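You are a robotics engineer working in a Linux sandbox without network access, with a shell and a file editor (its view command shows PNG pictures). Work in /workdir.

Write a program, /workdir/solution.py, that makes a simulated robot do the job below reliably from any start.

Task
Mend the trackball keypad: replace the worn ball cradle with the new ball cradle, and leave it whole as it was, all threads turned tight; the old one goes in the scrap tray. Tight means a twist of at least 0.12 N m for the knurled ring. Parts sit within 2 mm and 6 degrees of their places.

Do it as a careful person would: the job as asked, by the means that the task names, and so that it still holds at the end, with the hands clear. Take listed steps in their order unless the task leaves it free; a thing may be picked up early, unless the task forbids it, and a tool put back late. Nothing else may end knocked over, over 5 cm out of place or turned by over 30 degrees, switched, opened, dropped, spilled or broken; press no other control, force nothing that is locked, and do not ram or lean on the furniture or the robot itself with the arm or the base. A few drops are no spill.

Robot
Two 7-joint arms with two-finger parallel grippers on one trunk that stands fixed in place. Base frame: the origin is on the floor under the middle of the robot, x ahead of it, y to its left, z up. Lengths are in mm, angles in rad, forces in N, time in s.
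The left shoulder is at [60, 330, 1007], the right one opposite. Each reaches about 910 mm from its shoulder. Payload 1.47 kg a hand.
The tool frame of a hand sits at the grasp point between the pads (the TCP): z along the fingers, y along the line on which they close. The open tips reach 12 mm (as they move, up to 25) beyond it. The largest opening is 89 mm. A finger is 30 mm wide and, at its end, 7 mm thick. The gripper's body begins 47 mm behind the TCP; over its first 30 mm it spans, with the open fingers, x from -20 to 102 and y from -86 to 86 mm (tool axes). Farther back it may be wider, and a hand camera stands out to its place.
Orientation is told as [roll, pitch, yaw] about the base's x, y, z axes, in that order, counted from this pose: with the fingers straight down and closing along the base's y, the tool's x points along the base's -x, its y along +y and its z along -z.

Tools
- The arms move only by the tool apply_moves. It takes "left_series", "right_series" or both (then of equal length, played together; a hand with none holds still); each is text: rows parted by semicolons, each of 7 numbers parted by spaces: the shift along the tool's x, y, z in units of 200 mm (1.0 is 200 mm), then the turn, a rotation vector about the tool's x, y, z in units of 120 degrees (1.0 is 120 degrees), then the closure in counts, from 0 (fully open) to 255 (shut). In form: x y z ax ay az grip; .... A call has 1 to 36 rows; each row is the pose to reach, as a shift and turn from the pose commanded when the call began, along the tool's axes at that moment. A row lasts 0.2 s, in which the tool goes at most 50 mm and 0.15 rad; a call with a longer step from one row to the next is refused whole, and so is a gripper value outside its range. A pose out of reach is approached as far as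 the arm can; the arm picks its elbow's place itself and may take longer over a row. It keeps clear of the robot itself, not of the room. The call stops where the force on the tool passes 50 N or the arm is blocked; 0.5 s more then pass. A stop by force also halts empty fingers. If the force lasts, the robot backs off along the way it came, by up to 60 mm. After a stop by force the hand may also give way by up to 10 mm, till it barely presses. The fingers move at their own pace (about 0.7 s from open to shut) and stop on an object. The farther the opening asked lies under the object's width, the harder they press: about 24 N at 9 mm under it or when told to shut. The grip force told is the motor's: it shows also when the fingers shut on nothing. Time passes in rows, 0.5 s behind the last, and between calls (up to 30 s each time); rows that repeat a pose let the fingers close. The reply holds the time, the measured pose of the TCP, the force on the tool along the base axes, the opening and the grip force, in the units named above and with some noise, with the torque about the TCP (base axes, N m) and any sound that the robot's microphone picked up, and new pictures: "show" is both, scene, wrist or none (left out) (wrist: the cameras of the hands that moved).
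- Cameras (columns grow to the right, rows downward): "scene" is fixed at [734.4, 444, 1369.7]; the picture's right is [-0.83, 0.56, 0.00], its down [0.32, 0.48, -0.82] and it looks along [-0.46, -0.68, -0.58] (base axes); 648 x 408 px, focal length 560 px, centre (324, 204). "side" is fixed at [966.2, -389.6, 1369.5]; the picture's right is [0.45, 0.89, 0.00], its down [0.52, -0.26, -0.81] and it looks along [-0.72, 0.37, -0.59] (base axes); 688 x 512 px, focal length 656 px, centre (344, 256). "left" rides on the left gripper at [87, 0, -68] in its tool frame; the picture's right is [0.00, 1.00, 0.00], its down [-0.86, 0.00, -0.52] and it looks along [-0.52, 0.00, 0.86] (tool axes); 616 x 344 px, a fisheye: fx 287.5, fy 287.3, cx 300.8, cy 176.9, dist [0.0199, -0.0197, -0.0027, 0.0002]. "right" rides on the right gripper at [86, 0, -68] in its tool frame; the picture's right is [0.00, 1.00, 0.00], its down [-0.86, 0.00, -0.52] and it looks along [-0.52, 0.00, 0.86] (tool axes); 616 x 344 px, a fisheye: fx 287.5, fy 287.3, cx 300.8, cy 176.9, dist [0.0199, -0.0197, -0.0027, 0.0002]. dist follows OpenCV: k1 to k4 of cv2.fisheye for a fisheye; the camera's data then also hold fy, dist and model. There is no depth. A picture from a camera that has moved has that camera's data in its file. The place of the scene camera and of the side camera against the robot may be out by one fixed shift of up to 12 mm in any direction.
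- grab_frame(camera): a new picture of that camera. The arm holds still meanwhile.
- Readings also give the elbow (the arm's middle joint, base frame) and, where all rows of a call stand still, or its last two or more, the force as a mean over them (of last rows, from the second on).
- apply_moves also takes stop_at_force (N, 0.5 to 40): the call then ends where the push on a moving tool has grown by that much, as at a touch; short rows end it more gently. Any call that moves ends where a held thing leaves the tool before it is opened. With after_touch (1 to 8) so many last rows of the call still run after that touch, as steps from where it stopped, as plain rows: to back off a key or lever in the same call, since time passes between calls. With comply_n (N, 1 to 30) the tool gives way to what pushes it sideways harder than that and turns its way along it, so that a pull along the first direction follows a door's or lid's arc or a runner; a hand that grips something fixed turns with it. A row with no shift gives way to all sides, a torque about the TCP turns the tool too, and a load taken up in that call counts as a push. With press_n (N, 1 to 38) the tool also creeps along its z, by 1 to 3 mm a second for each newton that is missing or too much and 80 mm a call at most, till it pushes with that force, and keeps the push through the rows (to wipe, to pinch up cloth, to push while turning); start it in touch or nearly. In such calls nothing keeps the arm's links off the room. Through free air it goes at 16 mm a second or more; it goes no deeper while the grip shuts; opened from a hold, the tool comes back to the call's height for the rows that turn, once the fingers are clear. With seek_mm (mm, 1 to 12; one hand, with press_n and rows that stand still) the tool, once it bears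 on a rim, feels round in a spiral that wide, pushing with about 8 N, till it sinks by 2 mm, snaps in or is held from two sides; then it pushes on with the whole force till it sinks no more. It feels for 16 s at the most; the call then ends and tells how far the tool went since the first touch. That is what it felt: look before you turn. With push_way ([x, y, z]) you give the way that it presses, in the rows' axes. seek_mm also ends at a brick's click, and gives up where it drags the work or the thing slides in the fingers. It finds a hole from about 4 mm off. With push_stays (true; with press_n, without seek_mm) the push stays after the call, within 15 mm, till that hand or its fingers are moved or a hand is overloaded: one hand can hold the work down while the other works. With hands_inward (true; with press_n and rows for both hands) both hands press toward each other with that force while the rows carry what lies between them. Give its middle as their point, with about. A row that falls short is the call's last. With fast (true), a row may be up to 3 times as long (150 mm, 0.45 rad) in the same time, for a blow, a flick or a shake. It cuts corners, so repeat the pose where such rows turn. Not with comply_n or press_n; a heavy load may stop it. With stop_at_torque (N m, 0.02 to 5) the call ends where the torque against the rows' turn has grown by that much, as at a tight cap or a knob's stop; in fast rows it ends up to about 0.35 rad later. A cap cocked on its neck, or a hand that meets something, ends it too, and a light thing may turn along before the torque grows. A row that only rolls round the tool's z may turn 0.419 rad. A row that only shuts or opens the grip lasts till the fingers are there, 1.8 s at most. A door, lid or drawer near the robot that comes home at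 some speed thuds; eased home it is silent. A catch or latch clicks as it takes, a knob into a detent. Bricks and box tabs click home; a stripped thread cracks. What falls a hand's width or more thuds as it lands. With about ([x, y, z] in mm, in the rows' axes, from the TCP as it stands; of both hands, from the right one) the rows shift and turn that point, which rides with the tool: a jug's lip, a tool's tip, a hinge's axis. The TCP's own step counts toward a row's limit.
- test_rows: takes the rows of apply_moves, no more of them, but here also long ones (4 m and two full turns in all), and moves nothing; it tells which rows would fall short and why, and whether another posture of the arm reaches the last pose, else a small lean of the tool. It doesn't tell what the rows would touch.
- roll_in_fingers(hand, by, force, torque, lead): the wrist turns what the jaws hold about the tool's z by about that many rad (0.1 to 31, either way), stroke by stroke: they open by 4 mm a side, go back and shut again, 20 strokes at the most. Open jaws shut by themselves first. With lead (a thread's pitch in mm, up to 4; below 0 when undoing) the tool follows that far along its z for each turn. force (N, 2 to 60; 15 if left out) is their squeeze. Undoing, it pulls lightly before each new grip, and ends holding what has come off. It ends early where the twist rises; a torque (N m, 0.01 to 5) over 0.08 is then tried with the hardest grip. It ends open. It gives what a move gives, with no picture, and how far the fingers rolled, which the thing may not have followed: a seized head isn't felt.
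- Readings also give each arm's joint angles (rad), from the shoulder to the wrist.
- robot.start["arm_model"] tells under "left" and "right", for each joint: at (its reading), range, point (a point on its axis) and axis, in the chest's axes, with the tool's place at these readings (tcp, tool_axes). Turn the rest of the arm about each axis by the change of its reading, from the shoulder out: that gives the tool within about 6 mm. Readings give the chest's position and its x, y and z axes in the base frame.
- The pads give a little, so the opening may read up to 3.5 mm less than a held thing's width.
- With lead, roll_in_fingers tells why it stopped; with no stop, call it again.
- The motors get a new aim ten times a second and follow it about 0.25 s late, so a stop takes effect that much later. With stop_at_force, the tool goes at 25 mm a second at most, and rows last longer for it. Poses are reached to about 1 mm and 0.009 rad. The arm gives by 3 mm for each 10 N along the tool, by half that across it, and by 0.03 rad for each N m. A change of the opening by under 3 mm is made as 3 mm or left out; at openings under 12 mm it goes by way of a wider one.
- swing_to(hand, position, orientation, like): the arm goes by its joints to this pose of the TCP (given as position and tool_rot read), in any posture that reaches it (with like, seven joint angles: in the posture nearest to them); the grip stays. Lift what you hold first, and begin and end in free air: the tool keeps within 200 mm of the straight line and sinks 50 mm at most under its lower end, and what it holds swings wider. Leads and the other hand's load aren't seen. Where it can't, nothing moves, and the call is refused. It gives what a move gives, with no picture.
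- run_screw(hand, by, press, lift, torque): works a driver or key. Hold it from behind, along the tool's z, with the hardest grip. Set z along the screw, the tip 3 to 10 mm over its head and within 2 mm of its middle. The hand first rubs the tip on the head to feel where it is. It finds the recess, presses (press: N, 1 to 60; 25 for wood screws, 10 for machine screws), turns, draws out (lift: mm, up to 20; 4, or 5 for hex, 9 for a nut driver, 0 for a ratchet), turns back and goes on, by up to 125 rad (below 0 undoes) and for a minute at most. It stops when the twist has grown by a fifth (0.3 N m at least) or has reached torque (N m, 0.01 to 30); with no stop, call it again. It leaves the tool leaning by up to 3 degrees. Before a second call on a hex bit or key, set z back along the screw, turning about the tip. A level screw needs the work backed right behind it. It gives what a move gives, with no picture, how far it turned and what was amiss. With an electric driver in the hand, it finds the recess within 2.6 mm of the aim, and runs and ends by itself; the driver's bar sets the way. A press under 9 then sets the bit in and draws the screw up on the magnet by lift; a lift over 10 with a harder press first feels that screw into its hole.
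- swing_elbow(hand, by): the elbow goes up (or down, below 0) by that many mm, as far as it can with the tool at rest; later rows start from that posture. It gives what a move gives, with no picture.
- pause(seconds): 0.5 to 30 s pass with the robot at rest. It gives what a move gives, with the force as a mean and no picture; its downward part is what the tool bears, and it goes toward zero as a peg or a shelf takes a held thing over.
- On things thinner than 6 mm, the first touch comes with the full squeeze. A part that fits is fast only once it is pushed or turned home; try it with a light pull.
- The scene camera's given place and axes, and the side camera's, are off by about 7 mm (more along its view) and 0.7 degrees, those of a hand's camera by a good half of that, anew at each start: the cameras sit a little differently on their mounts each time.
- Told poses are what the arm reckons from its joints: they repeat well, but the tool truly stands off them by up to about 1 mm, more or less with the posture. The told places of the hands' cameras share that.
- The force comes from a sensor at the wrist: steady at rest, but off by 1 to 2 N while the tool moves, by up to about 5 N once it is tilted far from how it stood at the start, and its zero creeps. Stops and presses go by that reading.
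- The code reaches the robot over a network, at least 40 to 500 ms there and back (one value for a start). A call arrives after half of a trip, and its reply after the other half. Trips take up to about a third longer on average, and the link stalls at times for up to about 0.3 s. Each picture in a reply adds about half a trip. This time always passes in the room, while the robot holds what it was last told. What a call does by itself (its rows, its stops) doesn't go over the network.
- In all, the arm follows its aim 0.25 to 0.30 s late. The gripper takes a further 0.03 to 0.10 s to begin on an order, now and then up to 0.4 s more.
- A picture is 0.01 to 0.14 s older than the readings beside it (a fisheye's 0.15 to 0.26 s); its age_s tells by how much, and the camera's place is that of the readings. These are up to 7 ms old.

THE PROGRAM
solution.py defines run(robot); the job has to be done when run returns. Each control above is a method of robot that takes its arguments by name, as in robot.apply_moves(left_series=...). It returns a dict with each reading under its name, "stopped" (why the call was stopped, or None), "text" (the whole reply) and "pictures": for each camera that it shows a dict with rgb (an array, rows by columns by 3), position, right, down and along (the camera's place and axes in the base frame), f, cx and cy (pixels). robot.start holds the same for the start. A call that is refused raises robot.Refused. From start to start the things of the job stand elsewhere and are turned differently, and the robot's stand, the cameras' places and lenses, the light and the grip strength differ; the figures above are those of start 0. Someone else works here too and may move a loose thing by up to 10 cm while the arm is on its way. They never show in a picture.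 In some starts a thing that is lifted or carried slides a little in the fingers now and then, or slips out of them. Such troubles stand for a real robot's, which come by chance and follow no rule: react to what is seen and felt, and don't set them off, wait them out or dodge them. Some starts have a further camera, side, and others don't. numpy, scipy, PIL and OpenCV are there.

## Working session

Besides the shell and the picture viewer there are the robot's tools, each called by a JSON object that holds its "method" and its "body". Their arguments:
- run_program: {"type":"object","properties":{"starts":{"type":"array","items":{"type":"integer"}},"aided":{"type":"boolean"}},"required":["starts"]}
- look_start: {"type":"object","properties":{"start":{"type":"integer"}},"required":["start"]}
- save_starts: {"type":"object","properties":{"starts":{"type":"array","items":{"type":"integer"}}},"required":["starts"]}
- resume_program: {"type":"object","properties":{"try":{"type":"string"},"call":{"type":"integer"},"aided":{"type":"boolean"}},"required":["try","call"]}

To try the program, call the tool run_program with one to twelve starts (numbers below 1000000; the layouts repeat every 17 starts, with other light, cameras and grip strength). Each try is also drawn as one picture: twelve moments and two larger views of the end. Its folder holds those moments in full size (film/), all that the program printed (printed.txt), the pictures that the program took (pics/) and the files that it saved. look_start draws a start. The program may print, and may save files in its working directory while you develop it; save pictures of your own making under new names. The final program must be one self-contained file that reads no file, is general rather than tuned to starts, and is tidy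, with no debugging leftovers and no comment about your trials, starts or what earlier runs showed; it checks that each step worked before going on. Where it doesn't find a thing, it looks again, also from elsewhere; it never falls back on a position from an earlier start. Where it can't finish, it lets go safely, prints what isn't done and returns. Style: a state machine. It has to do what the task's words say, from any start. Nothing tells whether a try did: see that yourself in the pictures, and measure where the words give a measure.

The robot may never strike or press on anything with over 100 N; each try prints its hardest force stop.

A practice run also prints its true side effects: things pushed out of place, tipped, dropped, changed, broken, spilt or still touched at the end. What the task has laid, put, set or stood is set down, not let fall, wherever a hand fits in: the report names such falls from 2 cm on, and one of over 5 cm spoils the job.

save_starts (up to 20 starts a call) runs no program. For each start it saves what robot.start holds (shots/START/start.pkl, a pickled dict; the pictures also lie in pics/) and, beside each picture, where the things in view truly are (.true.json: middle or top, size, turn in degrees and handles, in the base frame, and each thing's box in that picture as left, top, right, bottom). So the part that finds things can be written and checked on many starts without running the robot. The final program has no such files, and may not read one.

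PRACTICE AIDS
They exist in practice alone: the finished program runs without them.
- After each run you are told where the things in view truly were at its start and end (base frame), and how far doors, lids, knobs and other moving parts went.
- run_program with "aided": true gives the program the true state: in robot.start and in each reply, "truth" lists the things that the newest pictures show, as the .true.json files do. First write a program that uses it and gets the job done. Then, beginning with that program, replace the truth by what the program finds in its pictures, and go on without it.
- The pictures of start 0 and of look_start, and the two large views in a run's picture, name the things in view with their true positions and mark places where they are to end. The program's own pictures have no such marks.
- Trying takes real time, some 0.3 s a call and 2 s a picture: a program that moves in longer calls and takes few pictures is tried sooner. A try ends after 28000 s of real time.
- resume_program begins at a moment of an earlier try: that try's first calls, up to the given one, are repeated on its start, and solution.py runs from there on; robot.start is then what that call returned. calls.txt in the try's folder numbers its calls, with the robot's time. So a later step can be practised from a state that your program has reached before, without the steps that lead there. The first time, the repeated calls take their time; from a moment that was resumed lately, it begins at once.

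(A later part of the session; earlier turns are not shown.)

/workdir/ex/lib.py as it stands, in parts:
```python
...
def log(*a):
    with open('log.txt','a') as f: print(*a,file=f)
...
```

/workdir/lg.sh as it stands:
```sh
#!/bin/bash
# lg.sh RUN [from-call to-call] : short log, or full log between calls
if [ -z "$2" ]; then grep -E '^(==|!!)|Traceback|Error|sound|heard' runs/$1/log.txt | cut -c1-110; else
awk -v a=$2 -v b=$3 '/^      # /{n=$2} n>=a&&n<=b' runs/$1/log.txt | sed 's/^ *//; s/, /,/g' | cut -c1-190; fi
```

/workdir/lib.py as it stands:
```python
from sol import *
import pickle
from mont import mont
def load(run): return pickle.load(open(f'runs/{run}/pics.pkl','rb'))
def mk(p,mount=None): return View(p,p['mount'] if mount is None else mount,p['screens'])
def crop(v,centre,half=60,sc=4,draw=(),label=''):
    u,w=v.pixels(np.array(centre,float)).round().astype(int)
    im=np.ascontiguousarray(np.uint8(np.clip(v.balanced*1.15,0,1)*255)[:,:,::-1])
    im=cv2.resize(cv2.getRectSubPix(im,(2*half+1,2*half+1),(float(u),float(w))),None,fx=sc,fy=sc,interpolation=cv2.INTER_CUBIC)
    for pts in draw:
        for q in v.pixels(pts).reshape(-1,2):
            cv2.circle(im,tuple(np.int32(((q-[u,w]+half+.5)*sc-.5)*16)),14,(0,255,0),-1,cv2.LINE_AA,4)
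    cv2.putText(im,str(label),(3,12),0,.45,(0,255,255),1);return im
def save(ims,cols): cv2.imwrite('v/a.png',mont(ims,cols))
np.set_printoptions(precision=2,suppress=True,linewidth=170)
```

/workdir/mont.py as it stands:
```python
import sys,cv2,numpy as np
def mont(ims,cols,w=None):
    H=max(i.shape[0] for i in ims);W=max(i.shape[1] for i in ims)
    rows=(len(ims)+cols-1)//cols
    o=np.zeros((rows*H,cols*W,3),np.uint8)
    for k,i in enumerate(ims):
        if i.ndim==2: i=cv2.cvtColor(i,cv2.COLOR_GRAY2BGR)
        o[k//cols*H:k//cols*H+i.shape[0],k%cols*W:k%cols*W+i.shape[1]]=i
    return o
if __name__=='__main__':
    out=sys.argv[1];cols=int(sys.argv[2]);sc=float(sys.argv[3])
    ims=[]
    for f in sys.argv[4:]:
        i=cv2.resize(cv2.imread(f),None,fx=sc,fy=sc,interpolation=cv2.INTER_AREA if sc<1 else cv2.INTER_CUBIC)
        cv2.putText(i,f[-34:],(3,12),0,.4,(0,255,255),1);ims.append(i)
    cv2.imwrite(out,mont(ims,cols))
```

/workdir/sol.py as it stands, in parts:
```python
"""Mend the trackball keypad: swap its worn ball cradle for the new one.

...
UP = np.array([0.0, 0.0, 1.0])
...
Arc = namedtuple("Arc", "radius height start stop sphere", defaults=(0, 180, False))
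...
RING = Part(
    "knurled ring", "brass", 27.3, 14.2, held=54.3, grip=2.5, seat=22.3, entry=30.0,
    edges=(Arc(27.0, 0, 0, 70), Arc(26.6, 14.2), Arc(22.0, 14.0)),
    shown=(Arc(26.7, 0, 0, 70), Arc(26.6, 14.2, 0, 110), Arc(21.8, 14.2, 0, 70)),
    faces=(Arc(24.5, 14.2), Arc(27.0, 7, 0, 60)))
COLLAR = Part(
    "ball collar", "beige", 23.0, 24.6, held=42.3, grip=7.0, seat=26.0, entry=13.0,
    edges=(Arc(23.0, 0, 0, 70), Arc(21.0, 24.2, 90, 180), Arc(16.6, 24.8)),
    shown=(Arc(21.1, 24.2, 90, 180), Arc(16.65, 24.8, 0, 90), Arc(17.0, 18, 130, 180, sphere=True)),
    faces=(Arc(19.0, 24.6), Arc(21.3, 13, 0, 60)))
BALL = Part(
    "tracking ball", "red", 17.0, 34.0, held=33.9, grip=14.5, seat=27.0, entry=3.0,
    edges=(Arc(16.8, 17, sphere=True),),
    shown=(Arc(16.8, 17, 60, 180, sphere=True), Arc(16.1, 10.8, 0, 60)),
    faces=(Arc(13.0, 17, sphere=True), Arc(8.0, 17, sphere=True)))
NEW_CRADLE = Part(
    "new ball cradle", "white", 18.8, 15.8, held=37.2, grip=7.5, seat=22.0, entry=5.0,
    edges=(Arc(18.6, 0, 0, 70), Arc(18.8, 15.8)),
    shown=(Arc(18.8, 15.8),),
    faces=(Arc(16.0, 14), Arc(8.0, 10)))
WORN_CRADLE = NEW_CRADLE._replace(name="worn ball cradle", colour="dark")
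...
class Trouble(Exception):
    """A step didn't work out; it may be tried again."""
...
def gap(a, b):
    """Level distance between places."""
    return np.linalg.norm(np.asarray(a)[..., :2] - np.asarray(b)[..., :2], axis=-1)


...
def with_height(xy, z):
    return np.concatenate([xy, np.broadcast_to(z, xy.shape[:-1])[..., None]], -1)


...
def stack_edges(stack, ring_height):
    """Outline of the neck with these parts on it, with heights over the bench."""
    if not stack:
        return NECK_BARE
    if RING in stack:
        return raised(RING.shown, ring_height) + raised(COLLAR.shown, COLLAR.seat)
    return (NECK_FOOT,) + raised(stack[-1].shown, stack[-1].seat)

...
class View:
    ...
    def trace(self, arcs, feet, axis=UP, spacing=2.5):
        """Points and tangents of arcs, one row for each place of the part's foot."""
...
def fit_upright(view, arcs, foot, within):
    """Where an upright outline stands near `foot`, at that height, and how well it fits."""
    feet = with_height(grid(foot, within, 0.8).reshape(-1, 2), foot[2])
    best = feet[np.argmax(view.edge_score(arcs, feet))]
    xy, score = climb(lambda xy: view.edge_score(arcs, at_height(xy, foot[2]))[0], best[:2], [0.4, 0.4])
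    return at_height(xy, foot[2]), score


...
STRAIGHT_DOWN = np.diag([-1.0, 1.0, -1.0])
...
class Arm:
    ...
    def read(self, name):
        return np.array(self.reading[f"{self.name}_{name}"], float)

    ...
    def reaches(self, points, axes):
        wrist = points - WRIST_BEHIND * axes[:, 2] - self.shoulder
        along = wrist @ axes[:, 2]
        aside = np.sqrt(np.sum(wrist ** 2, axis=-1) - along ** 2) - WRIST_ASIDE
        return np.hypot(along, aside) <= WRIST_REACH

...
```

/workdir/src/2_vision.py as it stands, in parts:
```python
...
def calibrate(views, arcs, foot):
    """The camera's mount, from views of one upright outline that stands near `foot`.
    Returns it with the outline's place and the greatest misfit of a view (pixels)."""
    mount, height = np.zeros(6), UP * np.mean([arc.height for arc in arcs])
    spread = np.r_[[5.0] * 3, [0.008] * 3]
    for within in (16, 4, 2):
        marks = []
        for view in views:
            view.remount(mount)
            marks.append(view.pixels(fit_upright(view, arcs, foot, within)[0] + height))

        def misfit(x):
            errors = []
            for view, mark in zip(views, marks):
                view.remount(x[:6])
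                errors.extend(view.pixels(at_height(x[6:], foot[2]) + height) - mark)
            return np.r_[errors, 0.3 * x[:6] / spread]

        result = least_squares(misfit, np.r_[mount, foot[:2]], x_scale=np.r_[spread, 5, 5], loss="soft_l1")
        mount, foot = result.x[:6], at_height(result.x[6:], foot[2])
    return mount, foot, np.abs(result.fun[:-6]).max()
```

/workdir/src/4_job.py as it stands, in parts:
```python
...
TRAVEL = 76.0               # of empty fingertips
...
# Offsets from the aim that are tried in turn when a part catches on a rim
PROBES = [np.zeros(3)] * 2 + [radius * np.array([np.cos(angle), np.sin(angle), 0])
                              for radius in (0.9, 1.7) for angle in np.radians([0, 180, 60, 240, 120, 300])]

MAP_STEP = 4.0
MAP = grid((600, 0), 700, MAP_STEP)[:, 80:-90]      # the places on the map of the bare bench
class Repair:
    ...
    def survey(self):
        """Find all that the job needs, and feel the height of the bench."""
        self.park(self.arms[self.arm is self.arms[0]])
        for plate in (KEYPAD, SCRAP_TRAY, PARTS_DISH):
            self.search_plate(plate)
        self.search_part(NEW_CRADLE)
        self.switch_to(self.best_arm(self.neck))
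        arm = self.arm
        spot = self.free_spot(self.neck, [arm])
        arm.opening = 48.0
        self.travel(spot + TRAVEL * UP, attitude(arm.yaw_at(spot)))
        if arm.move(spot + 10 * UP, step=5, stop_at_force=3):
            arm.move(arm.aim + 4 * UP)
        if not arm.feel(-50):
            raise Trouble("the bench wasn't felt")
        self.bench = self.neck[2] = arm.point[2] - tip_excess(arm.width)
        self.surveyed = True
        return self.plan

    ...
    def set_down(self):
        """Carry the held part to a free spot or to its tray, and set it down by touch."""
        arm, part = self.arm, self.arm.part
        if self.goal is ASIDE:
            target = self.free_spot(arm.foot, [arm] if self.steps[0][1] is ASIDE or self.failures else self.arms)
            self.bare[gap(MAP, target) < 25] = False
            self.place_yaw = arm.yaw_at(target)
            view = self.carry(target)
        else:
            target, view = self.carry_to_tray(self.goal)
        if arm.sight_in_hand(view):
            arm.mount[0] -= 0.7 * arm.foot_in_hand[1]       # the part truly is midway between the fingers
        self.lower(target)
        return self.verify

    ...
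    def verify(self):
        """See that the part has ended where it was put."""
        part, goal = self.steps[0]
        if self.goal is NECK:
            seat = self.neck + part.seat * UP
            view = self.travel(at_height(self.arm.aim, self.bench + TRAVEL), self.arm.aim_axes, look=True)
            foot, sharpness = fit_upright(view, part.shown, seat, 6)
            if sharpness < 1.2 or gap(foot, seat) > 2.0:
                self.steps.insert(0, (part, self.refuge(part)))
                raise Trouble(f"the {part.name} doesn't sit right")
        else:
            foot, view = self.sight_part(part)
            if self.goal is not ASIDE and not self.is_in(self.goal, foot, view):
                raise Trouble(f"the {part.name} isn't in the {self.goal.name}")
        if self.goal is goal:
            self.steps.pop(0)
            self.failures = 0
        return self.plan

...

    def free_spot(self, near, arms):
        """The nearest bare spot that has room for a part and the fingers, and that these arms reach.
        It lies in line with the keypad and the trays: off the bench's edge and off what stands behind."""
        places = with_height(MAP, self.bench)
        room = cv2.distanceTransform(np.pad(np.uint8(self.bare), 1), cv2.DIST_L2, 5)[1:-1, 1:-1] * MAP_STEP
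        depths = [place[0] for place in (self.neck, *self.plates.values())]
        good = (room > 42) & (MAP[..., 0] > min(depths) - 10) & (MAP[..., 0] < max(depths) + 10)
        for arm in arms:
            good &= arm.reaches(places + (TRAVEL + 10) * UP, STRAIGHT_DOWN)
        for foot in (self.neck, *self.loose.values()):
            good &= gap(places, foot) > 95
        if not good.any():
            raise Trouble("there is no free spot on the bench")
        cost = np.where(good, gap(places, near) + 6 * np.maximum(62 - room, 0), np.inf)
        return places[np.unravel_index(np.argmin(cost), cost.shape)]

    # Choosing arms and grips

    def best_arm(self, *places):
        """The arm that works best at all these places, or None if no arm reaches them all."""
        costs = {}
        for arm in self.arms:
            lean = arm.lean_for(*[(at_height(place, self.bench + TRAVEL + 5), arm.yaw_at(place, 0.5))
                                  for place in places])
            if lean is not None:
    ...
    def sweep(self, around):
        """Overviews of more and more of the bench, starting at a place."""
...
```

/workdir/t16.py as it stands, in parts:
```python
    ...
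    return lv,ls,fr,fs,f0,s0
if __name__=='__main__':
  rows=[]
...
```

View /workdir/v/a.png

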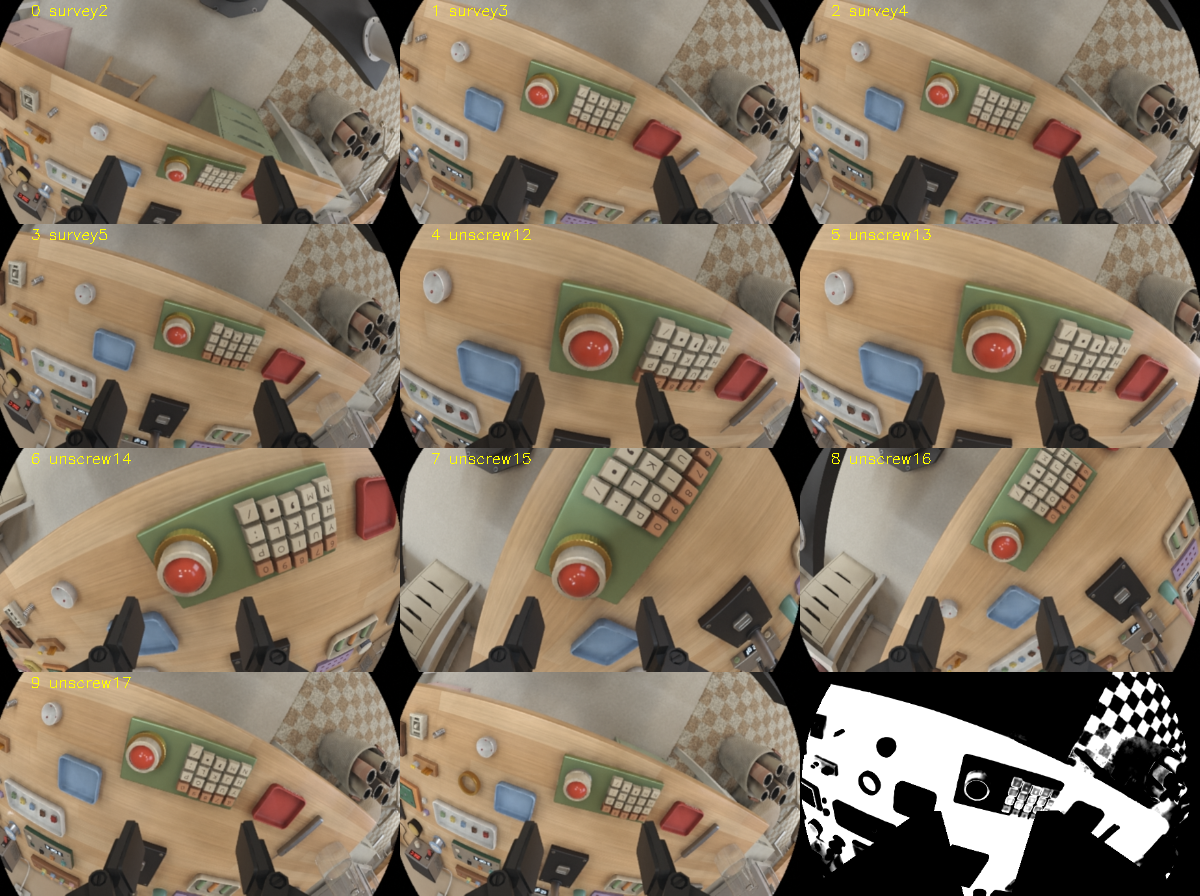

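```bash
cd /workdir && cat > t18.py <<'E'
from lib import *
import sys,re
P={p.name:p for p in (RING,COLLAR,BALL,NEW_CRADLE,WORN_CRADLE)}
ims=[]
for run in sys.argv[1:]:
    ps=load(run);neck=None;st=None
    for l in open(f'runs/{run}/log.txt'):
        m=re.search(r'fit_stack.*-> \(\[(.*?)\]',l)
        if m: neck=np.array(eval(m[1]))
        m=re.match(r'== (\w+) (.*) (right|left)',l)
        if m: prev,st,name=st,m[1],m[2]
        m=re.match(r' +pic (\d+)',l)
        if m and st=='verify' and prev=='insert':
            p=ps[int(m[1])];v=mk(p);part=P[name];seat=neck+part.seat*UP
            f,s=fit_upright(v,part.shown,seat,6)
            print(run,m[1],name[:10],((f-seat)@p['axes'])[:2],round(s,2))
            if gap(f,seat)>1.7: ims.append(crop(v,seat+15*UP,50,4,[v.trace(part.shown,seat,spacing=4)[0]],run+' '+m[1]))
if ims: save(ims,4)
E
python3 t18.py 012_start0 012_start4 013_start{1,3,9,14,15}; ./lg.sh 013_start3 240 250 | cut -c1-125| grep -v neck; ./lg.sh 013_start9 234 243 | cut -c1-125 | grep -v neck
```

```text
012_start0 31 new ball c [0.7  0.11] 2.12
012_start0 36 tracking b [-1.2  -0.22] 2.16
012_start0 41 ball colla [ 0.13 -0.5 ] 2.15
012_start0 46 knurled ri [-0.19 -0.65] 1.82
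012_start4 31 new ball c [ 0.68 -0.12] 2.18
012_start4 36 tracking b [-0.63  0.16] 2.23
012_start4 47 ball colla [-0.63 -0.1 ] 2.17
012_start4 52 knurled ri [-0.05 -0.39] 1.81
013_start1 33 new ball c [0.66 0.14] 1.99
013_start1 38 tracking b [0.25 0.09] 2.14
013_start1 43 ball colla [-0.22 -0.51] 2.07
013_start1 48 knurled ri [-0.05 -0.5 ] 1.82
013_start3 30 new ball c [0.76 0.67] 2.16
013_start3 35 tracking b [-0.27 -0.36] 2.16
013_start3 40 ball colla [-0.2   0.02] 2.16
013_start3 45 knurled ri [0.53 0.09] 1.81
013_start9 30 new ball c [ 0.36 -0.  ] 2.14
013_start9 35 tracking b [-0.4  -0.19] 2.12
013_start9 40 ball colla [0.27 0.38] 2.07
013_start9 45 knurled ri [0.56 0.39] 1.79
013_start14 34 new ball c [1.69 0.5 ] 2.25
013_start14 39 tracking b [ 0.25 -0.05] 2.2
013_start14 44 ball colla [ 1.77 -0.07] 2.09
013_start15 39 new ball c [-0.36 -0.54] 2.22
013_start15 44 tracking b [ 2.65 -0.21] 2.24
013_start15 52 tracking b [2.74 0.78] 2.23
013_start15 60 tracking b [ 0.94 -0.27] 2.24
013_start15 65 ball colla [0.95 0.22] 2.18
013_start15 70 knurled ri [ 0.12 -0.54] 1.89
# 240 r [628.8,-84.5,847.5] [-0.003,0.0,0.023] F [0.0,-0.5,0.2] Tz 0.18 w 54.8  
TRUE knurled ring [630.0,-85.0,825.0] 111.0 0
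# 241 r [628.8,-84.5,847.5] [-0.003,0.0,-0.005] F [-0.2,-0.6,0.0] Tz 0.19 w 54.8  
TRUE knurled ring [630.0,-85.0,825.0] 109.0 0
# 242 r [628.8,-84.5,847.5] [-0.003,0.0,-0.04] F [-0.3,-0.5,0.0] Tz 0.22 w 54.8  
TRUE knurled ring [629.0,-85.0,825.0] 107.0 0
# 243 r [628.7,-84.5,847.4] [-0.002,-0.003,-0.068] F [0.0,-0.1,0.3] Tz 0.21 w 54.8  
TRUE knurled ring [629.0,-85.0,825.0] 105.0 0
# 244 r [628.8,-84.5,847.4] [-0.004,0.0,-0.1] F [0.6,0.0,0.2] Tz 0.19 w 54.8  
TRUE knurled ring [629.0,-85.0,825.0] 104.0 0
# 245 r [628.8,-84.5,847.4] [-0.002,-0.002,-0.126] F [-0.2,-0.2,0.1] Tz 0.23 w 54.8  
TRUE knurled ring [629.0,-85.0,825.0] 103.0 0
# 246 r [628.8,-84.5,847.4] [-0.004,-0.002,-0.147] F [0.4,-0.2,0.3] Tz 0.43 w 54.8  
TRUE knurled ring [629.0,-85.0,825.0] 104.0 0
# 247 r [628.8,-84.5,847.4] [-0.004,-0.002,-0.164] F [0.0,-0.6,0.2] Tz 0.01 w 64.4  
# 248 r [628.8,-84.1,899.7] [-0.002,-0.002,-0.164] F [-0.2,0.0,0.0] Tz 0.0 w 64.4  
# 249 r [629.4,-84.7,899.6] [0.003,0.002,0.162] F [-0.4,-0.1,0.0] Tz 0.0 w 64.4  
pic 47
find_plate keypad [644.63,-25.32,4.68] 120 800.30 -> [648.13,-22.32,4.68]
fit_stack (new ball cradle tracking ball ball collar knurled ring) [634.04,-81.87,800.3] -> ([630.18,-84.56,800.3] 18.50 1.93
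== inspect  right call 249 t 517.5
# 250 r [584.4,155.1,874.0] [0.006,-0.056,0.501] F [-0.1,-0.5,0.1] Tz 0.0 w 64.4  
pic 48
find_part worn ball cradle [587.69,155.89,804.3] 130 support -> [589.6,156.03,804.3]
find_plate scrap tray [589.6,156.03,804.3] 60 800.30 -> [591.1,159.03,1.57]
# 234 r [531.4,22.5,847.7] [-0.002,-0.002,0.284] F [-0.3,-0.7,-0.3] Tz 0.19 w 54.7  
TRUE knurled ring [532.0,22.0,825.0] 106.0 0
# 235 r [531.4,22.5,847.7] [-0.002,-0.002,0.255] F [-0.3,-0.7,-0.4] Tz 0.2 w 54.7  
TRUE knurled ring [532.0,22.0,825.0] 105.0 0
# 236 r [531.4,22.5,847.7] [-0.002,-0.001,0.225] F [-0.2,-0.8,-0.6] Tz 0.21 w 54.7  
TRUE knurled ring [532.0,22.0,825.0] 103.0 0
# 237 r [531.4,22.5,847.7] [-0.002,-0.002,0.197] F [-0.5,-0.7,-0.6] Tz 0.21 w 54.7  
TRUE knurled ring [532.0,22.0,825.0] 101.0 0
# 238 r [531.4,22.5,847.7] [-0.002,-0.002,0.167] F [-0.1,-0.4,-0.4] Tz 0.21 w 54.7  
# 239 r [531.4,22.5,847.7] [-0.002,-0.003,0.143] F [0.2,-0.6,-0.4] Tz 0.36 w 54.7  
# 240 r [531.4,22.5,847.6] [-0.002,-0.003,0.126] F [-0.1,-0.6,-0.4] Tz 0.01 w 64.3  
# 241 r [531.7,22.7,899.6] [-0.002,-0.003,0.127] F [-0.4,-0.8,-0.3] Tz 0.0 w 64.3  
# 242 r [531.0,22.9,899.0] [-0.002,-0.002,0.398] F [0.2,-0.4,-0.4] Tz 0.01 w 64.3  
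pic 47
find_plate keypad [549.4,80.88,4.63] 120 800.16 -> [552.9,84.38,4.63]
fit_stack (new ball cradle tracking ball ball collar knurled ring) [535.72,25.66,800.16] -> ([531.87,22.21,800.16] 18.00 1.88
== inspect  right call 242 t 481.3
# 243 r [435.2,252.8,873.7] [0.0,0.004,0.752] F [-0.1,-0.7,-0.5] Tz 0.01 w 64.3  
pic 48
find_part worn ball cradle [437.23,252.86,804.16] 130 support -> [438.06,253.34,804.16]
find_plate scrap tray [438.06,253.34,804.16] 60 800.16 -> [438.06,256.84,1.57]
```

View /workdir/v/a.png

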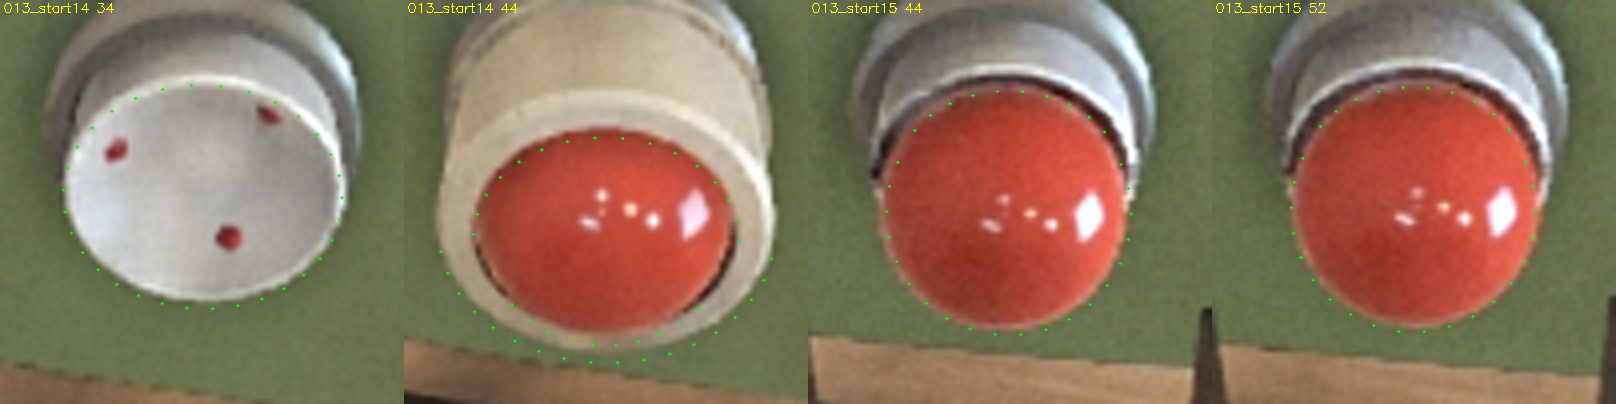

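```bash
cd /workdir && grep -E "calibrate|fit_stack|INHAND|choose_grip" runs/013_start14/log.txt | sed 's/(.*) \[.*\] ->/->/' | cut -c1-140 | head -24; ./lg.sh 013_start14 150 174 | grep -E "^#|fit_stack|^==" | cut -c1-105;  grep -E "calibrate|fit_stack|INHAND" runs/013_start15/log.txt | sed 's/(.*) \[.*\] ->/->/' | cut -c1-140
```

```text
   calibrate .. .. [688.4, 3.8, 799.71] -> ([3.95, -0.49, 0.45, -0.01, 0.02, 0.0] [684.75, 7.26, 799.71] 0.82)
   fit_stack -> ([684.96, 7.21, 799.71] 18.50 1.95)
   INHAND knurled ring [1.32, -0.6, 0.0] tilt 0.2 
   fit_stack -> ([684.24, 7.63, 799.71] 18.00 2.08)
   choose_grip ball collar [684.24, 7.63, 825.71] [684.26, 7.35, 799.71] -> (0.25 0.25 0.05)
   INHAND ball collar [0.22, 0.06, -2.1] tilt 0.7 SLID
   fit_stack -> ([683.71, 7.44, 799.71] 18.00 2.16)
   choose_grip tracking ball [683.71, 7.44, 826.71] [681.2, -156.0, 1.57] -> (0.25 0.25 0.05)
   INHAND tracking ball [0.01, -0.55, 0.0] tilt 0.4 
   fit_stack -> ([684.4, 6.9, 799.71] 18.00 1.78)
   choose_grip worn ball cradle [684.4, 6.9, 821.71] [586.9, 187.9, 1.57] -> (0.25 0.75 0.21)
   INHAND worn ball cradle [1.41, 0.37, 0.0] tilt 0.1 
   choose_grip new ball cradle [529.61, -27.07, 799.71] [684.4, 6.9, 799.71] -> (0.35 0.25 0.05)
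   fit_stack -> ([684.21, 7.66, 799.71] 18.00 1.71)
   INHAND new ball cradle [0.38, -0.11, 0.0] tilt 0.3 
   choose_grip tracking ball [681.87, -144.06, 803.71] [684.21, 7.66, 799.71] -> (0.25 0.25 0.05)
   fit_stack -> ([683.13, 7.52, 799.71] 18.00 2.09)
   INHAND tracking ball [1.46, -0.07, 0.0] tilt 0.2 
   choose_grip ball collar [579.29, -120.25, 799.71] [683.13, 7.52, 799.71] -> (0.25 0.25 0.05)
   fit_stack -> ([684.55, 7.87, 799.71] 18.00 2.08)
   INHAND ball collar [0.35, -0.14, 0.0] tilt 0.1 
   choose_grip knurled ring [583.53, 69.39, 799.71] [684.55, 7.87, 799.71] -> (0.25 0.25 0.05)
   fit_stack -> ([683.98, 7.98, 799.71] 18.00 2.07)
# 150 r [529.8,-27.4,831.9] [0.004,-0.056,0.225] F [-0.2,0.5,-0.1] Tz -0.02 w 36.8  
# 151 r [529.8,-27.6,837.4] [0.005,-0.056,0.225] F [-0.3,0.3,-0.1] Tz -0.03 w 36.8  
== insert new ball cradle right call 151 t 300.5
# 152 r [530.2,-28.0,874.1] [0.004,-0.056,0.225] F [-0.3,0.2,0.1] Tz -0.02 w 36.8  
# 153 r [683.4,7.5,874.0] [0.002,-0.052,0.246] F [-0.4,0.4,-0.3] Tz -0.02 w 36.8  
# 154 r [683.5,7.4,860.5] [0.002,-0.051,0.246] F [-0.2,0.3,-0.2] Tz -0.02 w 36.8  
# 155 r [683.5,7.4,860.8] [0.001,-0.052,0.246] F [-0.1,0.4,0.0] Tz -0.02 w 36.8  
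# 156 r [683.4,7.4,856.9] [0.002,-0.05,0.246] F [-0.6,0.2,-0.1] Tz -0.01 w 36.8 stopped in row 9: F 
# 157 r [683.5,7.3,859.1] [0.002,-0.053,0.246] F [-0.6,0.3,-0.3] Tz -0.02 w 36.8  
# 158 r [683.5,7.3,859.0] [0.002,-0.053,0.246] F [-0.5,0.4,-0.3] Tz -0.02 w 36.8  
# 159 r [683.4,7.2,856.6] [0.002,-0.051,0.246] F [-0.8,0.1,-0.3] Tz -0.02 w 36.8 stopped in row 7: F 
# 160 r [683.6,7.3,859.0] [0.002,-0.052,0.246] F [-0.3,0.3,-0.3] Tz -0.02 w 36.8  
# 161 r [683.6,7.4,859.0] [0.002,-0.052,0.246] F [-0.2,0.3,-0.4] Tz -0.02 w 36.8  
# 162 r [683.5,7.2,856.7] [0.002,-0.051,0.246] F [-0.6,0.0,-0.1] Tz -0.01 w 36.8 stopped in row 6: F 
# 163 r [683.6,7.3,858.9] [0.002,-0.053,0.246] F [-0.4,0.4,-0.3] Tz -0.02 w 36.8  
# 164 r [683.6,7.3,858.8] [0.002,-0.053,0.246] F [-0.4,0.2,-0.3] Tz -0.02 w 36.8  
# 165 r [684.1,7.6,857.6] [0.002,-0.051,0.246] F [-0.5,0.0,0.0] Tz -0.02 w 36.8 stopped in row 5: F 
# 166 r [684.2,7.3,859.1] [0.001,-0.052,0.246] F [-0.3,0.4,-0.2] Tz -0.02 w 36.8  
# 167 r [682.9,7.3,859.6] [0.001,-0.052,0.246] F [-0.3,0.2,-0.2] Tz -0.02 w 36.8  
# 168 r [682.8,7.1,853.8] [0.001,-0.052,0.246] F [-0.2,0.2,0.6] Tz -0.01 w 36.8 stopped in row 13: F 
# 169 r [682.8,7.1,853.7] [0.002,-0.05,0.246] F [-0.2,0.4,-0.1] Tz -0.01 w 47.1  
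== verify new ball cradle right call 169 t 332.3
# 170 r [682.8,7.0,898.9] [0.002,-0.052,0.246] F [-0.3,0.3,-0.2] Tz -0.02 w 47.1  
== fetch tracking ball right call 170 t 333.8
# 171 r [681.1,-144.4,882.3] [0.0,0.003,0.042] F [-0.3,0.2,0.0] Tz -0.02 w 66.0  
# 172 r [681.0,-144.0,898.9] [0.0,0.003,0.042] F [-0.4,0.2,-0.5] Tz -0.02 w 66.0  
# 173 r [683.2,7.7,898.8] [0.0,-0.053,0.246] F [-0.3,0.2,0.0] Tz -0.01 w 66.0  
fit_stack (new ball cradle) [687.71,10.66,799.71] -> ([683.13,7.52,799.71] 18.00 2.09)
# 174 r [682.0,-144.0,882.7] [-0.002,0.002,0.042] F [-0.3,0.4,0.0] Tz -0.01 w 66.0  
   calibrate .. .. [682.77, 32.11, 800.03] -> ([2.84, -1.22, -9.88, 0.0, 0.01, 0.0] [674.74, 33.56, 800.03] 1.09)
   fit_stack -> ([674.72, 33.41, 800.03] 18.00 1.95)
   INHAND knurled ring [0.2, -0.25, 0.0] tilt 0.5 
   fit_stack -> ([674.53, 33.41, 800.03] 18.00 2.08)
   INHAND ball collar [0.77, -0.48, 0.0] tilt 0.5 
   fit_stack -> ([673.6, 34.09, 800.03] 18.00 2.17)
   INHAND tracking ball [-1.26, 0.55, 0.0] tilt 0.3 
   calibrate .. .. [679.37, 30.42, 800.03] -> ([-0.3, 2.51, 15.13, -0.0, 0.01, -0.0] [674.38, 33.5, 800.03] 0.52)
   fit_stack -> ([674.03, 33.46, 800.03] 18.00 1.77)
   INHAND worn ball cradle [0.58, -0.74, 0.0] tilt 0.3 
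   fit_stack -> ([674.54, 33.63, 800.03] 18.00 1.77)
   INHAND new ball cradle [-0.42, 0.01, 0.0] tilt 0.1 
   fit_stack -> ([672.46, 33.55, 800.03] 18.00 2.12)
   INHAND tracking ball [-0.2, 0.22, 0.0] tilt 0.1 
   fit_stack -> ([673.53, 33.05, 800.03] 18.00 2.11)
   INHAND tracking ball [-0.71, -0.1, 0.0] tilt 0.2 
   fit_stack -> ([673.84, 33.04, 800.03] 18.00 2.14)
   INHAND tracking ball [0.01, 0.02, 0.0] tilt 0.0 
   fit_stack -> ([673.83, 33.2, 800.03] 18.00 2.10)
   INHAND tracking ball [-0.56, -0.11, 0.0] tilt 0.2 
   fit_stack -> ([673.66, 33.65, 800.03] 18.00 2.10)
   INHAND tracking ball [0.11, 0.12, 0.0] tilt 0.3 
   fit_stack -> ([674.75, 34.06, 800.03] 18.00 2.04)
   INHAND ball collar [1.02, -0.38, 0.0] tilt 0.3 
   fit_stack -> ([673.08, 34.04, 800.03] 18.00 2.09)
   INHAND knurled ring [0.06, 0.1, -0.0] tilt 0.2 
   fit_stack -> ([673.49, 33.57, 800.03] 21.50 1.98)
   fit_stack -> ([672.75, 33.48, 800.03] 18.00 1.96)
```

```bash
cd /workdir && cat > t19.py <<'E'
from lib import *
import sys,re,sol,collections
P=[RING,COLLAR,BALL,NEW_CRADLE,WORN_CRADLE]
def cases(runs):
    out=[]
    for run in runs:
        ps=load(run);pic=None
        for l in open(f'runs/{run}/log.txt'):
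            m=re.match(r' +pic (\d+)',l)
            if m: pic=int(m[1])
            m=re.search(r'fit_stack \((.*?)\) .*-> \(\[(.*?)\] (\S+)',l)
            if m:
                st=sorted([p for p in P if p.name in m[1]],key=lambda p:m[1].index(p.name))
                out.append((run,st,ps[pic],np.array(eval(m[2])),float(m[3])))
    return out
def table(cs,edges):
    res=collections.defaultdict(list);byrun=collections.defaultdict(list)
    for run,st,p,n,h in cs:
        v=p.setdefault('v',mk(p));f,s=fit_upright(v,edges(st,h),n,4)
        t=np.array(p['truth']['trackball keypad'][0][:2]) if p['truth'] else 0
        byrun[run,p['cam']].append((st[-1].name if st else 'bare',f,p['axes'],s))
    for k,L in byrun.items():
        med=np.mean([x[1] for x in L[3:]] or [x[1] for x in L],0)
        for name,f,A,s in L[1:]: res[name].append(np.r_[((f-med)@A)[:2],s])
    for k,L in res.items(): print('  %-17s n%2d'%(k,len(L)),'mean',np.mean(L,0),'sd',np.std(L,0),'max',np.abs(L).max(0)[:2])
if __name__=='__main__':
    cs=cases(sys.argv[1:]);table(cs,stack_edges)
    def e2(st,h):
        a=stack_edges(st,h)
        return a+(Arc(18.8,37.8,0,70),) if st and st[-1] is BALL else a
    print();table(cs,e2)
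E
python3 t19.py 012_start0 012_start4 013_start{1,3,9,14,15}
```

```text
  ball collar       n14 mean [-0.26  0.35  2.02] sd [0.48 0.6  0.07] max [1.17 1.42]
  tracking ball     n17 mean [-0.23  0.16  2.07] sd [0.48 0.39 0.06] max [1.23 1.08]
  worn ball cradle  n 6 mean [0.03 0.12 1.69] sd [0.31 0.57 0.07] max [0.57 0.75]
  bare              n 7 mean [-0.01  0.19  1.67] sd [0.55 0.44 0.06] max [1.01 1.18]
  new ball cradle   n 9 mean [0.23 0.13 2.04] sd [0.45 0.31 0.08] max [1.05 0.63]
  knurled ring      n12 mean [ 0.16 -0.3   1.94] sd [0.34 0.54 0.03] max [0.81 1.24]

  ball collar       n14 mean [-0.17  0.34  2.02] sd [0.48 0.61 0.07] max [1.12 1.43]
  tracking ball     n17 mean [-0.62  0.21  2.04] sd [0.48 0.4  0.05] max [1.62 1.24]
  worn ball cradle  n 6 mean [0.12 0.11 1.69] sd [0.3  0.57 0.07] max [0.66 0.77]
  bare              n 7 mean [0.07 0.15 1.67] sd [0.53 0.44 0.06] max [1.04 1.15]
  new ball cradle   n 9 mean [0.34 0.11 2.04] sd [0.46 0.31 0.08] max [1.2  0.63]
  knurled ring      n12 mean [ 0.25 -0.31  1.94] sd [0.35 0.55 0.03] max [0.96 1.25]
```

```bash
cd /workdir && for r in 012_start0 012_start4 013_start{1,3,9,15}; do echo $r $(awk '/== tighten/{t=1} t&&/^ +#/' runs/$r/log.txt | tail -24 | head -21 | sed -E 's/.*, (-?[0-9.]+)\] F.*Tz (\S+) w (\S+) *(stop)?.*/\1:\2\4/' ); done
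python3 - <<'E'
p='/workdir/src/2_vision.py';s=open(p).read()
s=s.replace("for within in (16, 4, 2):","for within in (22, 8, 3, 2):").replace("spread = np.r_[[5.0] * 3, [0.008] * 3]","spread = np.r_[5.0, 5.0, 8.0, [0.008] * 3]")
open(p,'w').write(s)
p='/workdir/src/4_job.py';s=open(p).read()
s=s.replace('''PROBES = [np.zeros(3)] * 2 + [radius * np.array([np.cos(angle), np.sin(angle), 0])
                              for radius''','''PROBES = [np.zeros(3)] + [radius * np.array([np.cos(angle), np.sin(angle), 0])
                          for radius''')
s=s.replace("gap(foot, seat) > 2.0:","gap(foot, seat) > 3.2:")
i=s.index("    def free_spot");j=s.index("    # Choosing arms and grips")
s=s[:i]+'''    def free_spot(self, near, arms):
        """The nearest bare spot with room for a part and the fingers that these arms reach, or None.
        It lies in line with the keypad and the trays: off the bench's edge and off what stands behind."""
        places = with_height(MAP, self.bench)
        room = cv2.distanceTransform(np.pad(np.uint8(self.bare), 1), cv2.DIST_L2, 5)[1:-1, 1:-1] * MAP_STEP
        for part, foot in self.loose.items():
            room = np.minimum(room, gap(MAP, foot) - part.radius)
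        depths = [place[0] for place in (self.neck, *self.plates.values())]
        good = (room > 36) & (gap(MAP, self.neck) > 95)
        good &= (MAP[..., 0] > min(depths) - 30) & (MAP[..., 0] < max(depths) + 10)
        for arm in arms:
            good &= arm.reaches(places + (TRAVEL + 10) * UP, STRAIGHT_DOWN)
        cost = np.where(good, gap(MAP, near) + 6 * np.maximum(62 - room, 0) + 30 * np.maximum(46 - room, 0), np.inf)
        return places[np.unravel_index(np.argmin(cost), cost.shape)] if good.any() else None

    def find_room(self, near, arms):
        """A free spot, looked for over more of the bench if the map shows none."""
        views = self.sweep(near)
        while (spot := self.free_spot(near, arms)) is None:
            if next(views, None) is None:
                raise Trouble("there is no free spot on the bench")
        return spot

'''+s[j:]
s=s.replace("spot = self.free_spot(self.neck, [arm])","spot = self.find_room(self.neck, [arm])")
s=s.replace("target = self.free_spot(arm.foot, [arm] if","target = self.find_room(arm.foot, [arm] if")
open(p,'w').write(s)
E
python3 --version
```

```text
012_start0 -1.211:-0.03 -1.211:0.0 0.091:-0.01 0.091:0.02 -1.21:-0.01 -1.21:-0.01 0.089:-0.01 0.089:0.0 -0.496:-0.14stop -0.496:-0.01 0.092:-0.01 0.092:0.0 0.068:0.12 0.036:0.12 0.005:0.14 -0.026:0.15 -0.054:0.19 -0.08:0.2 -0.089:-0.01 -0.089:-0.01 0.089:-0.02
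012_start4 -1.168:0.03 -1.169:0.0 0.129:-0.01 0.129:0.02 -1.168:0.0 -1.166:0.0 0.134:0.0 0.134:0.02 -0.496:-0.14stop -0.496:0.0 0.129:0.0 0.129:0.01 0.103:0.16 0.072:0.16 0.047:0.18 0.012:0.19 -0.017:0.21 -0.047:0.22 -0.056:0.0 -0.056:0.0 0.127:0.0
013_start1 -1.101:0.0 -1.101:0.0 0.195:0.0 0.195:0.01 -1.105:-0.01 -1.105:-0.01 0.197:-0.01 0.197:0.01 -0.419:-0.14stop -0.419:-0.01 0.209:0.0 0.209:0.01 0.183:0.15 0.155:0.16 0.125:0.16 0.096:0.16 0.064:0.21 0.032:0.21 0.032:0.0 0.032:0.0 0.201:-0.01
013_start3 -1.143:0.01 0.163:0.0 0.163:0.01 -0.434:-0.12stop -0.426:0.0 0.166:0.01 0.164:0.01 0.143:0.14 0.115:0.15 0.082:0.16 0.051:0.17 0.023:0.18 -0.005:0.19 -0.04:0.22 -0.068:0.21 -0.1:0.19 -0.126:0.23 -0.147:0.43 -0.164:0.01 -0.164:0.0 0.162:0.0
013_start9 0.391:0.02 -0.911:0.0 -0.911:0.0 0.393:0.0 0.393:0.04 -0.201:-0.11stop -0.197:0.01 0.401:0.01 0.4:0.02 0.373:0.17 0.342:0.17 0.314:0.19 0.284:0.19 0.255:0.2 0.225:0.21 0.197:0.21 0.167:0.21 0.143:0.36 0.126:0.01 0.127:0.0 0.398:0.01
013_start15 0.284:-0.01 0.286:-0.01 -0.414:-0.01 -0.414:-0.01 0.288:0.0 0.286:0.01 -0.126:-0.13stop -0.126:0.0 0.288:0.0 0.286:-0.01 0.265:0.14 0.232:0.15 0.206:0.18 0.175:0.18 0.148:0.19 0.113:0.21 0.087:0.2 0.079:-0.01 0.079:-0.01 0.284:0.0 -0.759:0.0
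Python 3.13.15
```

```bash
cd /workdir && ls && cat build.sh && wc -l src/*.py && cat src/1_model.py
```

```text
__pycache__
build.sh
crop.py
ev.sh
ex
geo.py
ins.py
lg.sh
lib.py
m0.npy
mont.py
pics
runs
shots
show.py
sol.py
solution.py
src
src_old_ctx2
start0
summ.py
t1.py
t10.py
t11.py
t12.py
t13.py
t14.py
t15.py
t16.py
t17.py
t18.py
t19.py
t2.py
t3.py
t4.py
t5.py
t6.py
t7.py
t8.py
t9.py
v
#!/bin/bash
cd /workdir
cat src/1_model.py src/2_vision.py src/3_arm.py src/4_job.py > sol.py
if [ "$1" = final ]; then cp sol.py solution.py; else
(cat sol.py; echo "_DEVWRAP='find_part find_plate fit_stack calibrate bearing_angle free_spot choose_grip hold'.split()"; cat src/dev.py; [ -n "$1" ] && cat "$1") > solution.py; fi
python3 -m py_compile solution.py
  136 src/1_model.py
  252 src/2_vision.py
  212 src/3_arm.py
  619 src/4_job.py
   66 src/dev.py
 1285 total
"""Mend the trackball keypad: swap its worn ball cradle for the new one.

The knurled ring is unscrewed, ring, collar and ball are laid aside, the worn cradle goes to the
scrap tray, and the stack is rebuilt on the new cradle. Everything is found with the hand cameras,
whose mounts are calibrated on the keypad itself. Lengths are in mm, angles in rad.
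"""
from collections import namedtuple
from functools import cached_property

import cv2
import numpy as np
from scipy.optimize import least_squares, minimize
from scipy.spatial.transform import Rotation

UP = np.array([0.0, 0.0, 1.0])


# ---------------------------------------------------------------------------------------------
# What the things look like
# ---------------------------------------------------------------------------------------------

# An arc of a circle round a part's axis (or of a ball's outline). It spans `start` to `stop`
# degrees on either side of the direction toward the camera.
Arc = namedtuple("Arc", "radius height start stop sphere", defaults=(0, 180, False))

# held: opening read while it is gripped. grip: height of the fingertips over its foot.
# seat: height of its foot over the bench when fitted. entry: how far over that it can first catch.
# edges: its outline when it lies free. shown: what stays visible of that on the keypad.
# faces: where it shows its colour.
Part = namedtuple("Part", "name colour radius height held grip seat entry edges shown faces")

RING = Part(
    "knurled ring", "brass", 27.3, 14.2, held=54.3, grip=2.5, seat=22.3, entry=30.0,
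    edges=(Arc(27.0, 0, 0, 70), Arc(26.6, 14.2), Arc(22.0, 14.0)),
    shown=(Arc(26.7, 0, 0, 70), Arc(26.6, 14.2, 0, 110), Arc(21.8, 14.2, 0, 70)),
    faces=(Arc(24.5, 14.2), Arc(27.0, 7, 0, 60)))
COLLAR = Part(
    "ball collar", "beige", 23.0, 24.6, held=42.3, grip=7.0, seat=26.0, entry=13.0,
    edges=(Arc(23.0, 0, 0, 70), Arc(21.0, 24.2, 90, 180), Arc(16.6, 24.8)),
    shown=(Arc(21.1, 24.2, 90, 180), Arc(16.65, 24.8, 0, 90), Arc(17.0, 18, 130, 180, sphere=True)),
    faces=(Arc(19.0, 24.6), Arc(21.3, 13, 0, 60)))
BALL = Part(
    "tracking ball", "red", 17.0, 34.0, held=33.9, grip=14.5, seat=27.0, entry=3.0,
    edges=(Arc(16.8, 17, sphere=True),),
    shown=(Arc(16.8, 17, 60, 180, sphere=True), Arc(16.1, 10.8, 0, 60)),
    faces=(Arc(13.0, 17, sphere=True), Arc(8.0, 17, sphere=True)))
NEW_CRADLE = Part(
    "new ball cradle", "white", 18.8, 15.8, held=37.2, grip=7.5, seat=22.0, entry=5.0,
    edges=(Arc(18.6, 0, 0, 70), Arc(18.8, 15.8)),
    shown=(Arc(18.8, 15.8),),
    faces=(Arc(16.0, 14), Arc(8.0, 10)))
WORN_CRADLE = NEW_CRADLE._replace(name="worn ball cradle", colour="dark")

BEARING_RADIUS, BEARING_HEIGHT = 13.0, 11.0     # the three ruby bearings in a cradle
RING_TIGHT = 18.0                               # height of the ring's foot when screwed home
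THREAD_PITCH = 2.0
TIGHT_TWIST, AIM_TWIST = 0.16, 0.20             # N m: least accepted, and aimed at

# The threaded neck that carries the stack: its place on the keypad and its outline.
NECK_AT = np.array([60.0, -12.0])
NECK_RADIUS, NECK_TOP = 23.0, 26.0
NECK_FOOT = Arc(NECK_RADIUS, 18, 0, 80)
NECK_BARE = (NECK_FOOT, Arc(22.4, NECK_TOP, 100, 180), Arc(19.5, NECK_TOP), Arc(2.8, 22))

# A flat rectangular thing: half its length and width, the height of its rim and of its floor.
Plate = namedtuple("Plate", "name colour half rim floor")
KEYPAD = Plate("keypad", "green", (95.0, 50.0), 18.0, 18.0)
SCRAP_TRAY = Plate("scrap tray", "red", (42.5, 37.5), 18.0, 4.0)
PARTS_DISH = Plate("parts dish", "blue", (42.5, 37.5), 18.0, 4.0)
TRAY_WALL = 5.5
KEYS = ((-92.0, 4.0), (-41.0, 41.0), 28.0)      # their span along and across the keypad, their top

BENCH_GUESS = 800.0                             # rough bench height; the true one is felt
WOOD = np.float32([0.63, 0.52, 0.40])           # pictures are balanced to give the bench this colour

# Hue (degrees), saturation and value in a balanced picture, each as (from, to).
COLOURS = {
    "red": ((-25, 19), (0.42, 2), (0.16, 2)),
    "green": ((47, 160), (0.12, 0.55), (0.12, 0.7)),
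    "blue": ((180, 250), (0.12, 2), (0.2, 2)),
    "brass": ((22, 62), (0.52, 2), (0.12, 2)),
    "beige": ((15, 65), (0.08, 0.29), (0.36, 2)),
    "white": ((-999, 999), (-1, 0.17), (0.36, 2)),
    "dark": ((-999, 999), (-1, 0.3), (0.07, 0.42)),
    "wood": ((22, 41), (0.22, 0.50), (0.38, 0.9)),
}


class Trouble(Exception):
    """A step didn't work out; it may be tried again."""


def unit(vector):
    return vector / np.linalg.norm(vector, axis=-1, keepdims=True)


def gap(a, b):
    """Level distance between places."""
    return np.linalg.norm(np.asarray(a)[..., :2] - np.asarray(b)[..., :2], axis=-1)


def at_height(place, z):
    return np.array([place[0], place[1], z], float)


def wrap(angle, period=2 * np.pi):
    return (angle + period / 2) % period - period / 2


def turned(xy, angle):
    c, s = np.cos(angle), np.sin(angle)
    return np.asarray(xy) @ np.array([[c, s], [-s, c]])


def grid(centre, half, step):
    """A square of level places round a centre, as rows (y) by columns (x) by 2."""
    span = np.arange(-round(half / step), round(half / step) + 1) * step
    return np.stack(np.meshgrid(centre[0] + span, centre[1] + span), -1)


def with_height(xy, z):
    return np.concatenate([xy, np.broadcast_to(z, xy.shape[:-1])[..., None]], -1)


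def raised(arcs, by):
    return tuple(arc._replace(height=arc.height + by) for arc in arcs)


def stack_edges(stack, ring_height):
    """Outline of the neck with these parts on it, with heights over the bench."""
    if not stack:
        return NECK_BARE
    if RING in stack:
        return raised(RING.shown, ring_height) + raised(COLLAR.shown, COLLAR.seat)
    return (NECK_FOOT,) + raised(stack[-1].shown, stack[-1].seat)
```

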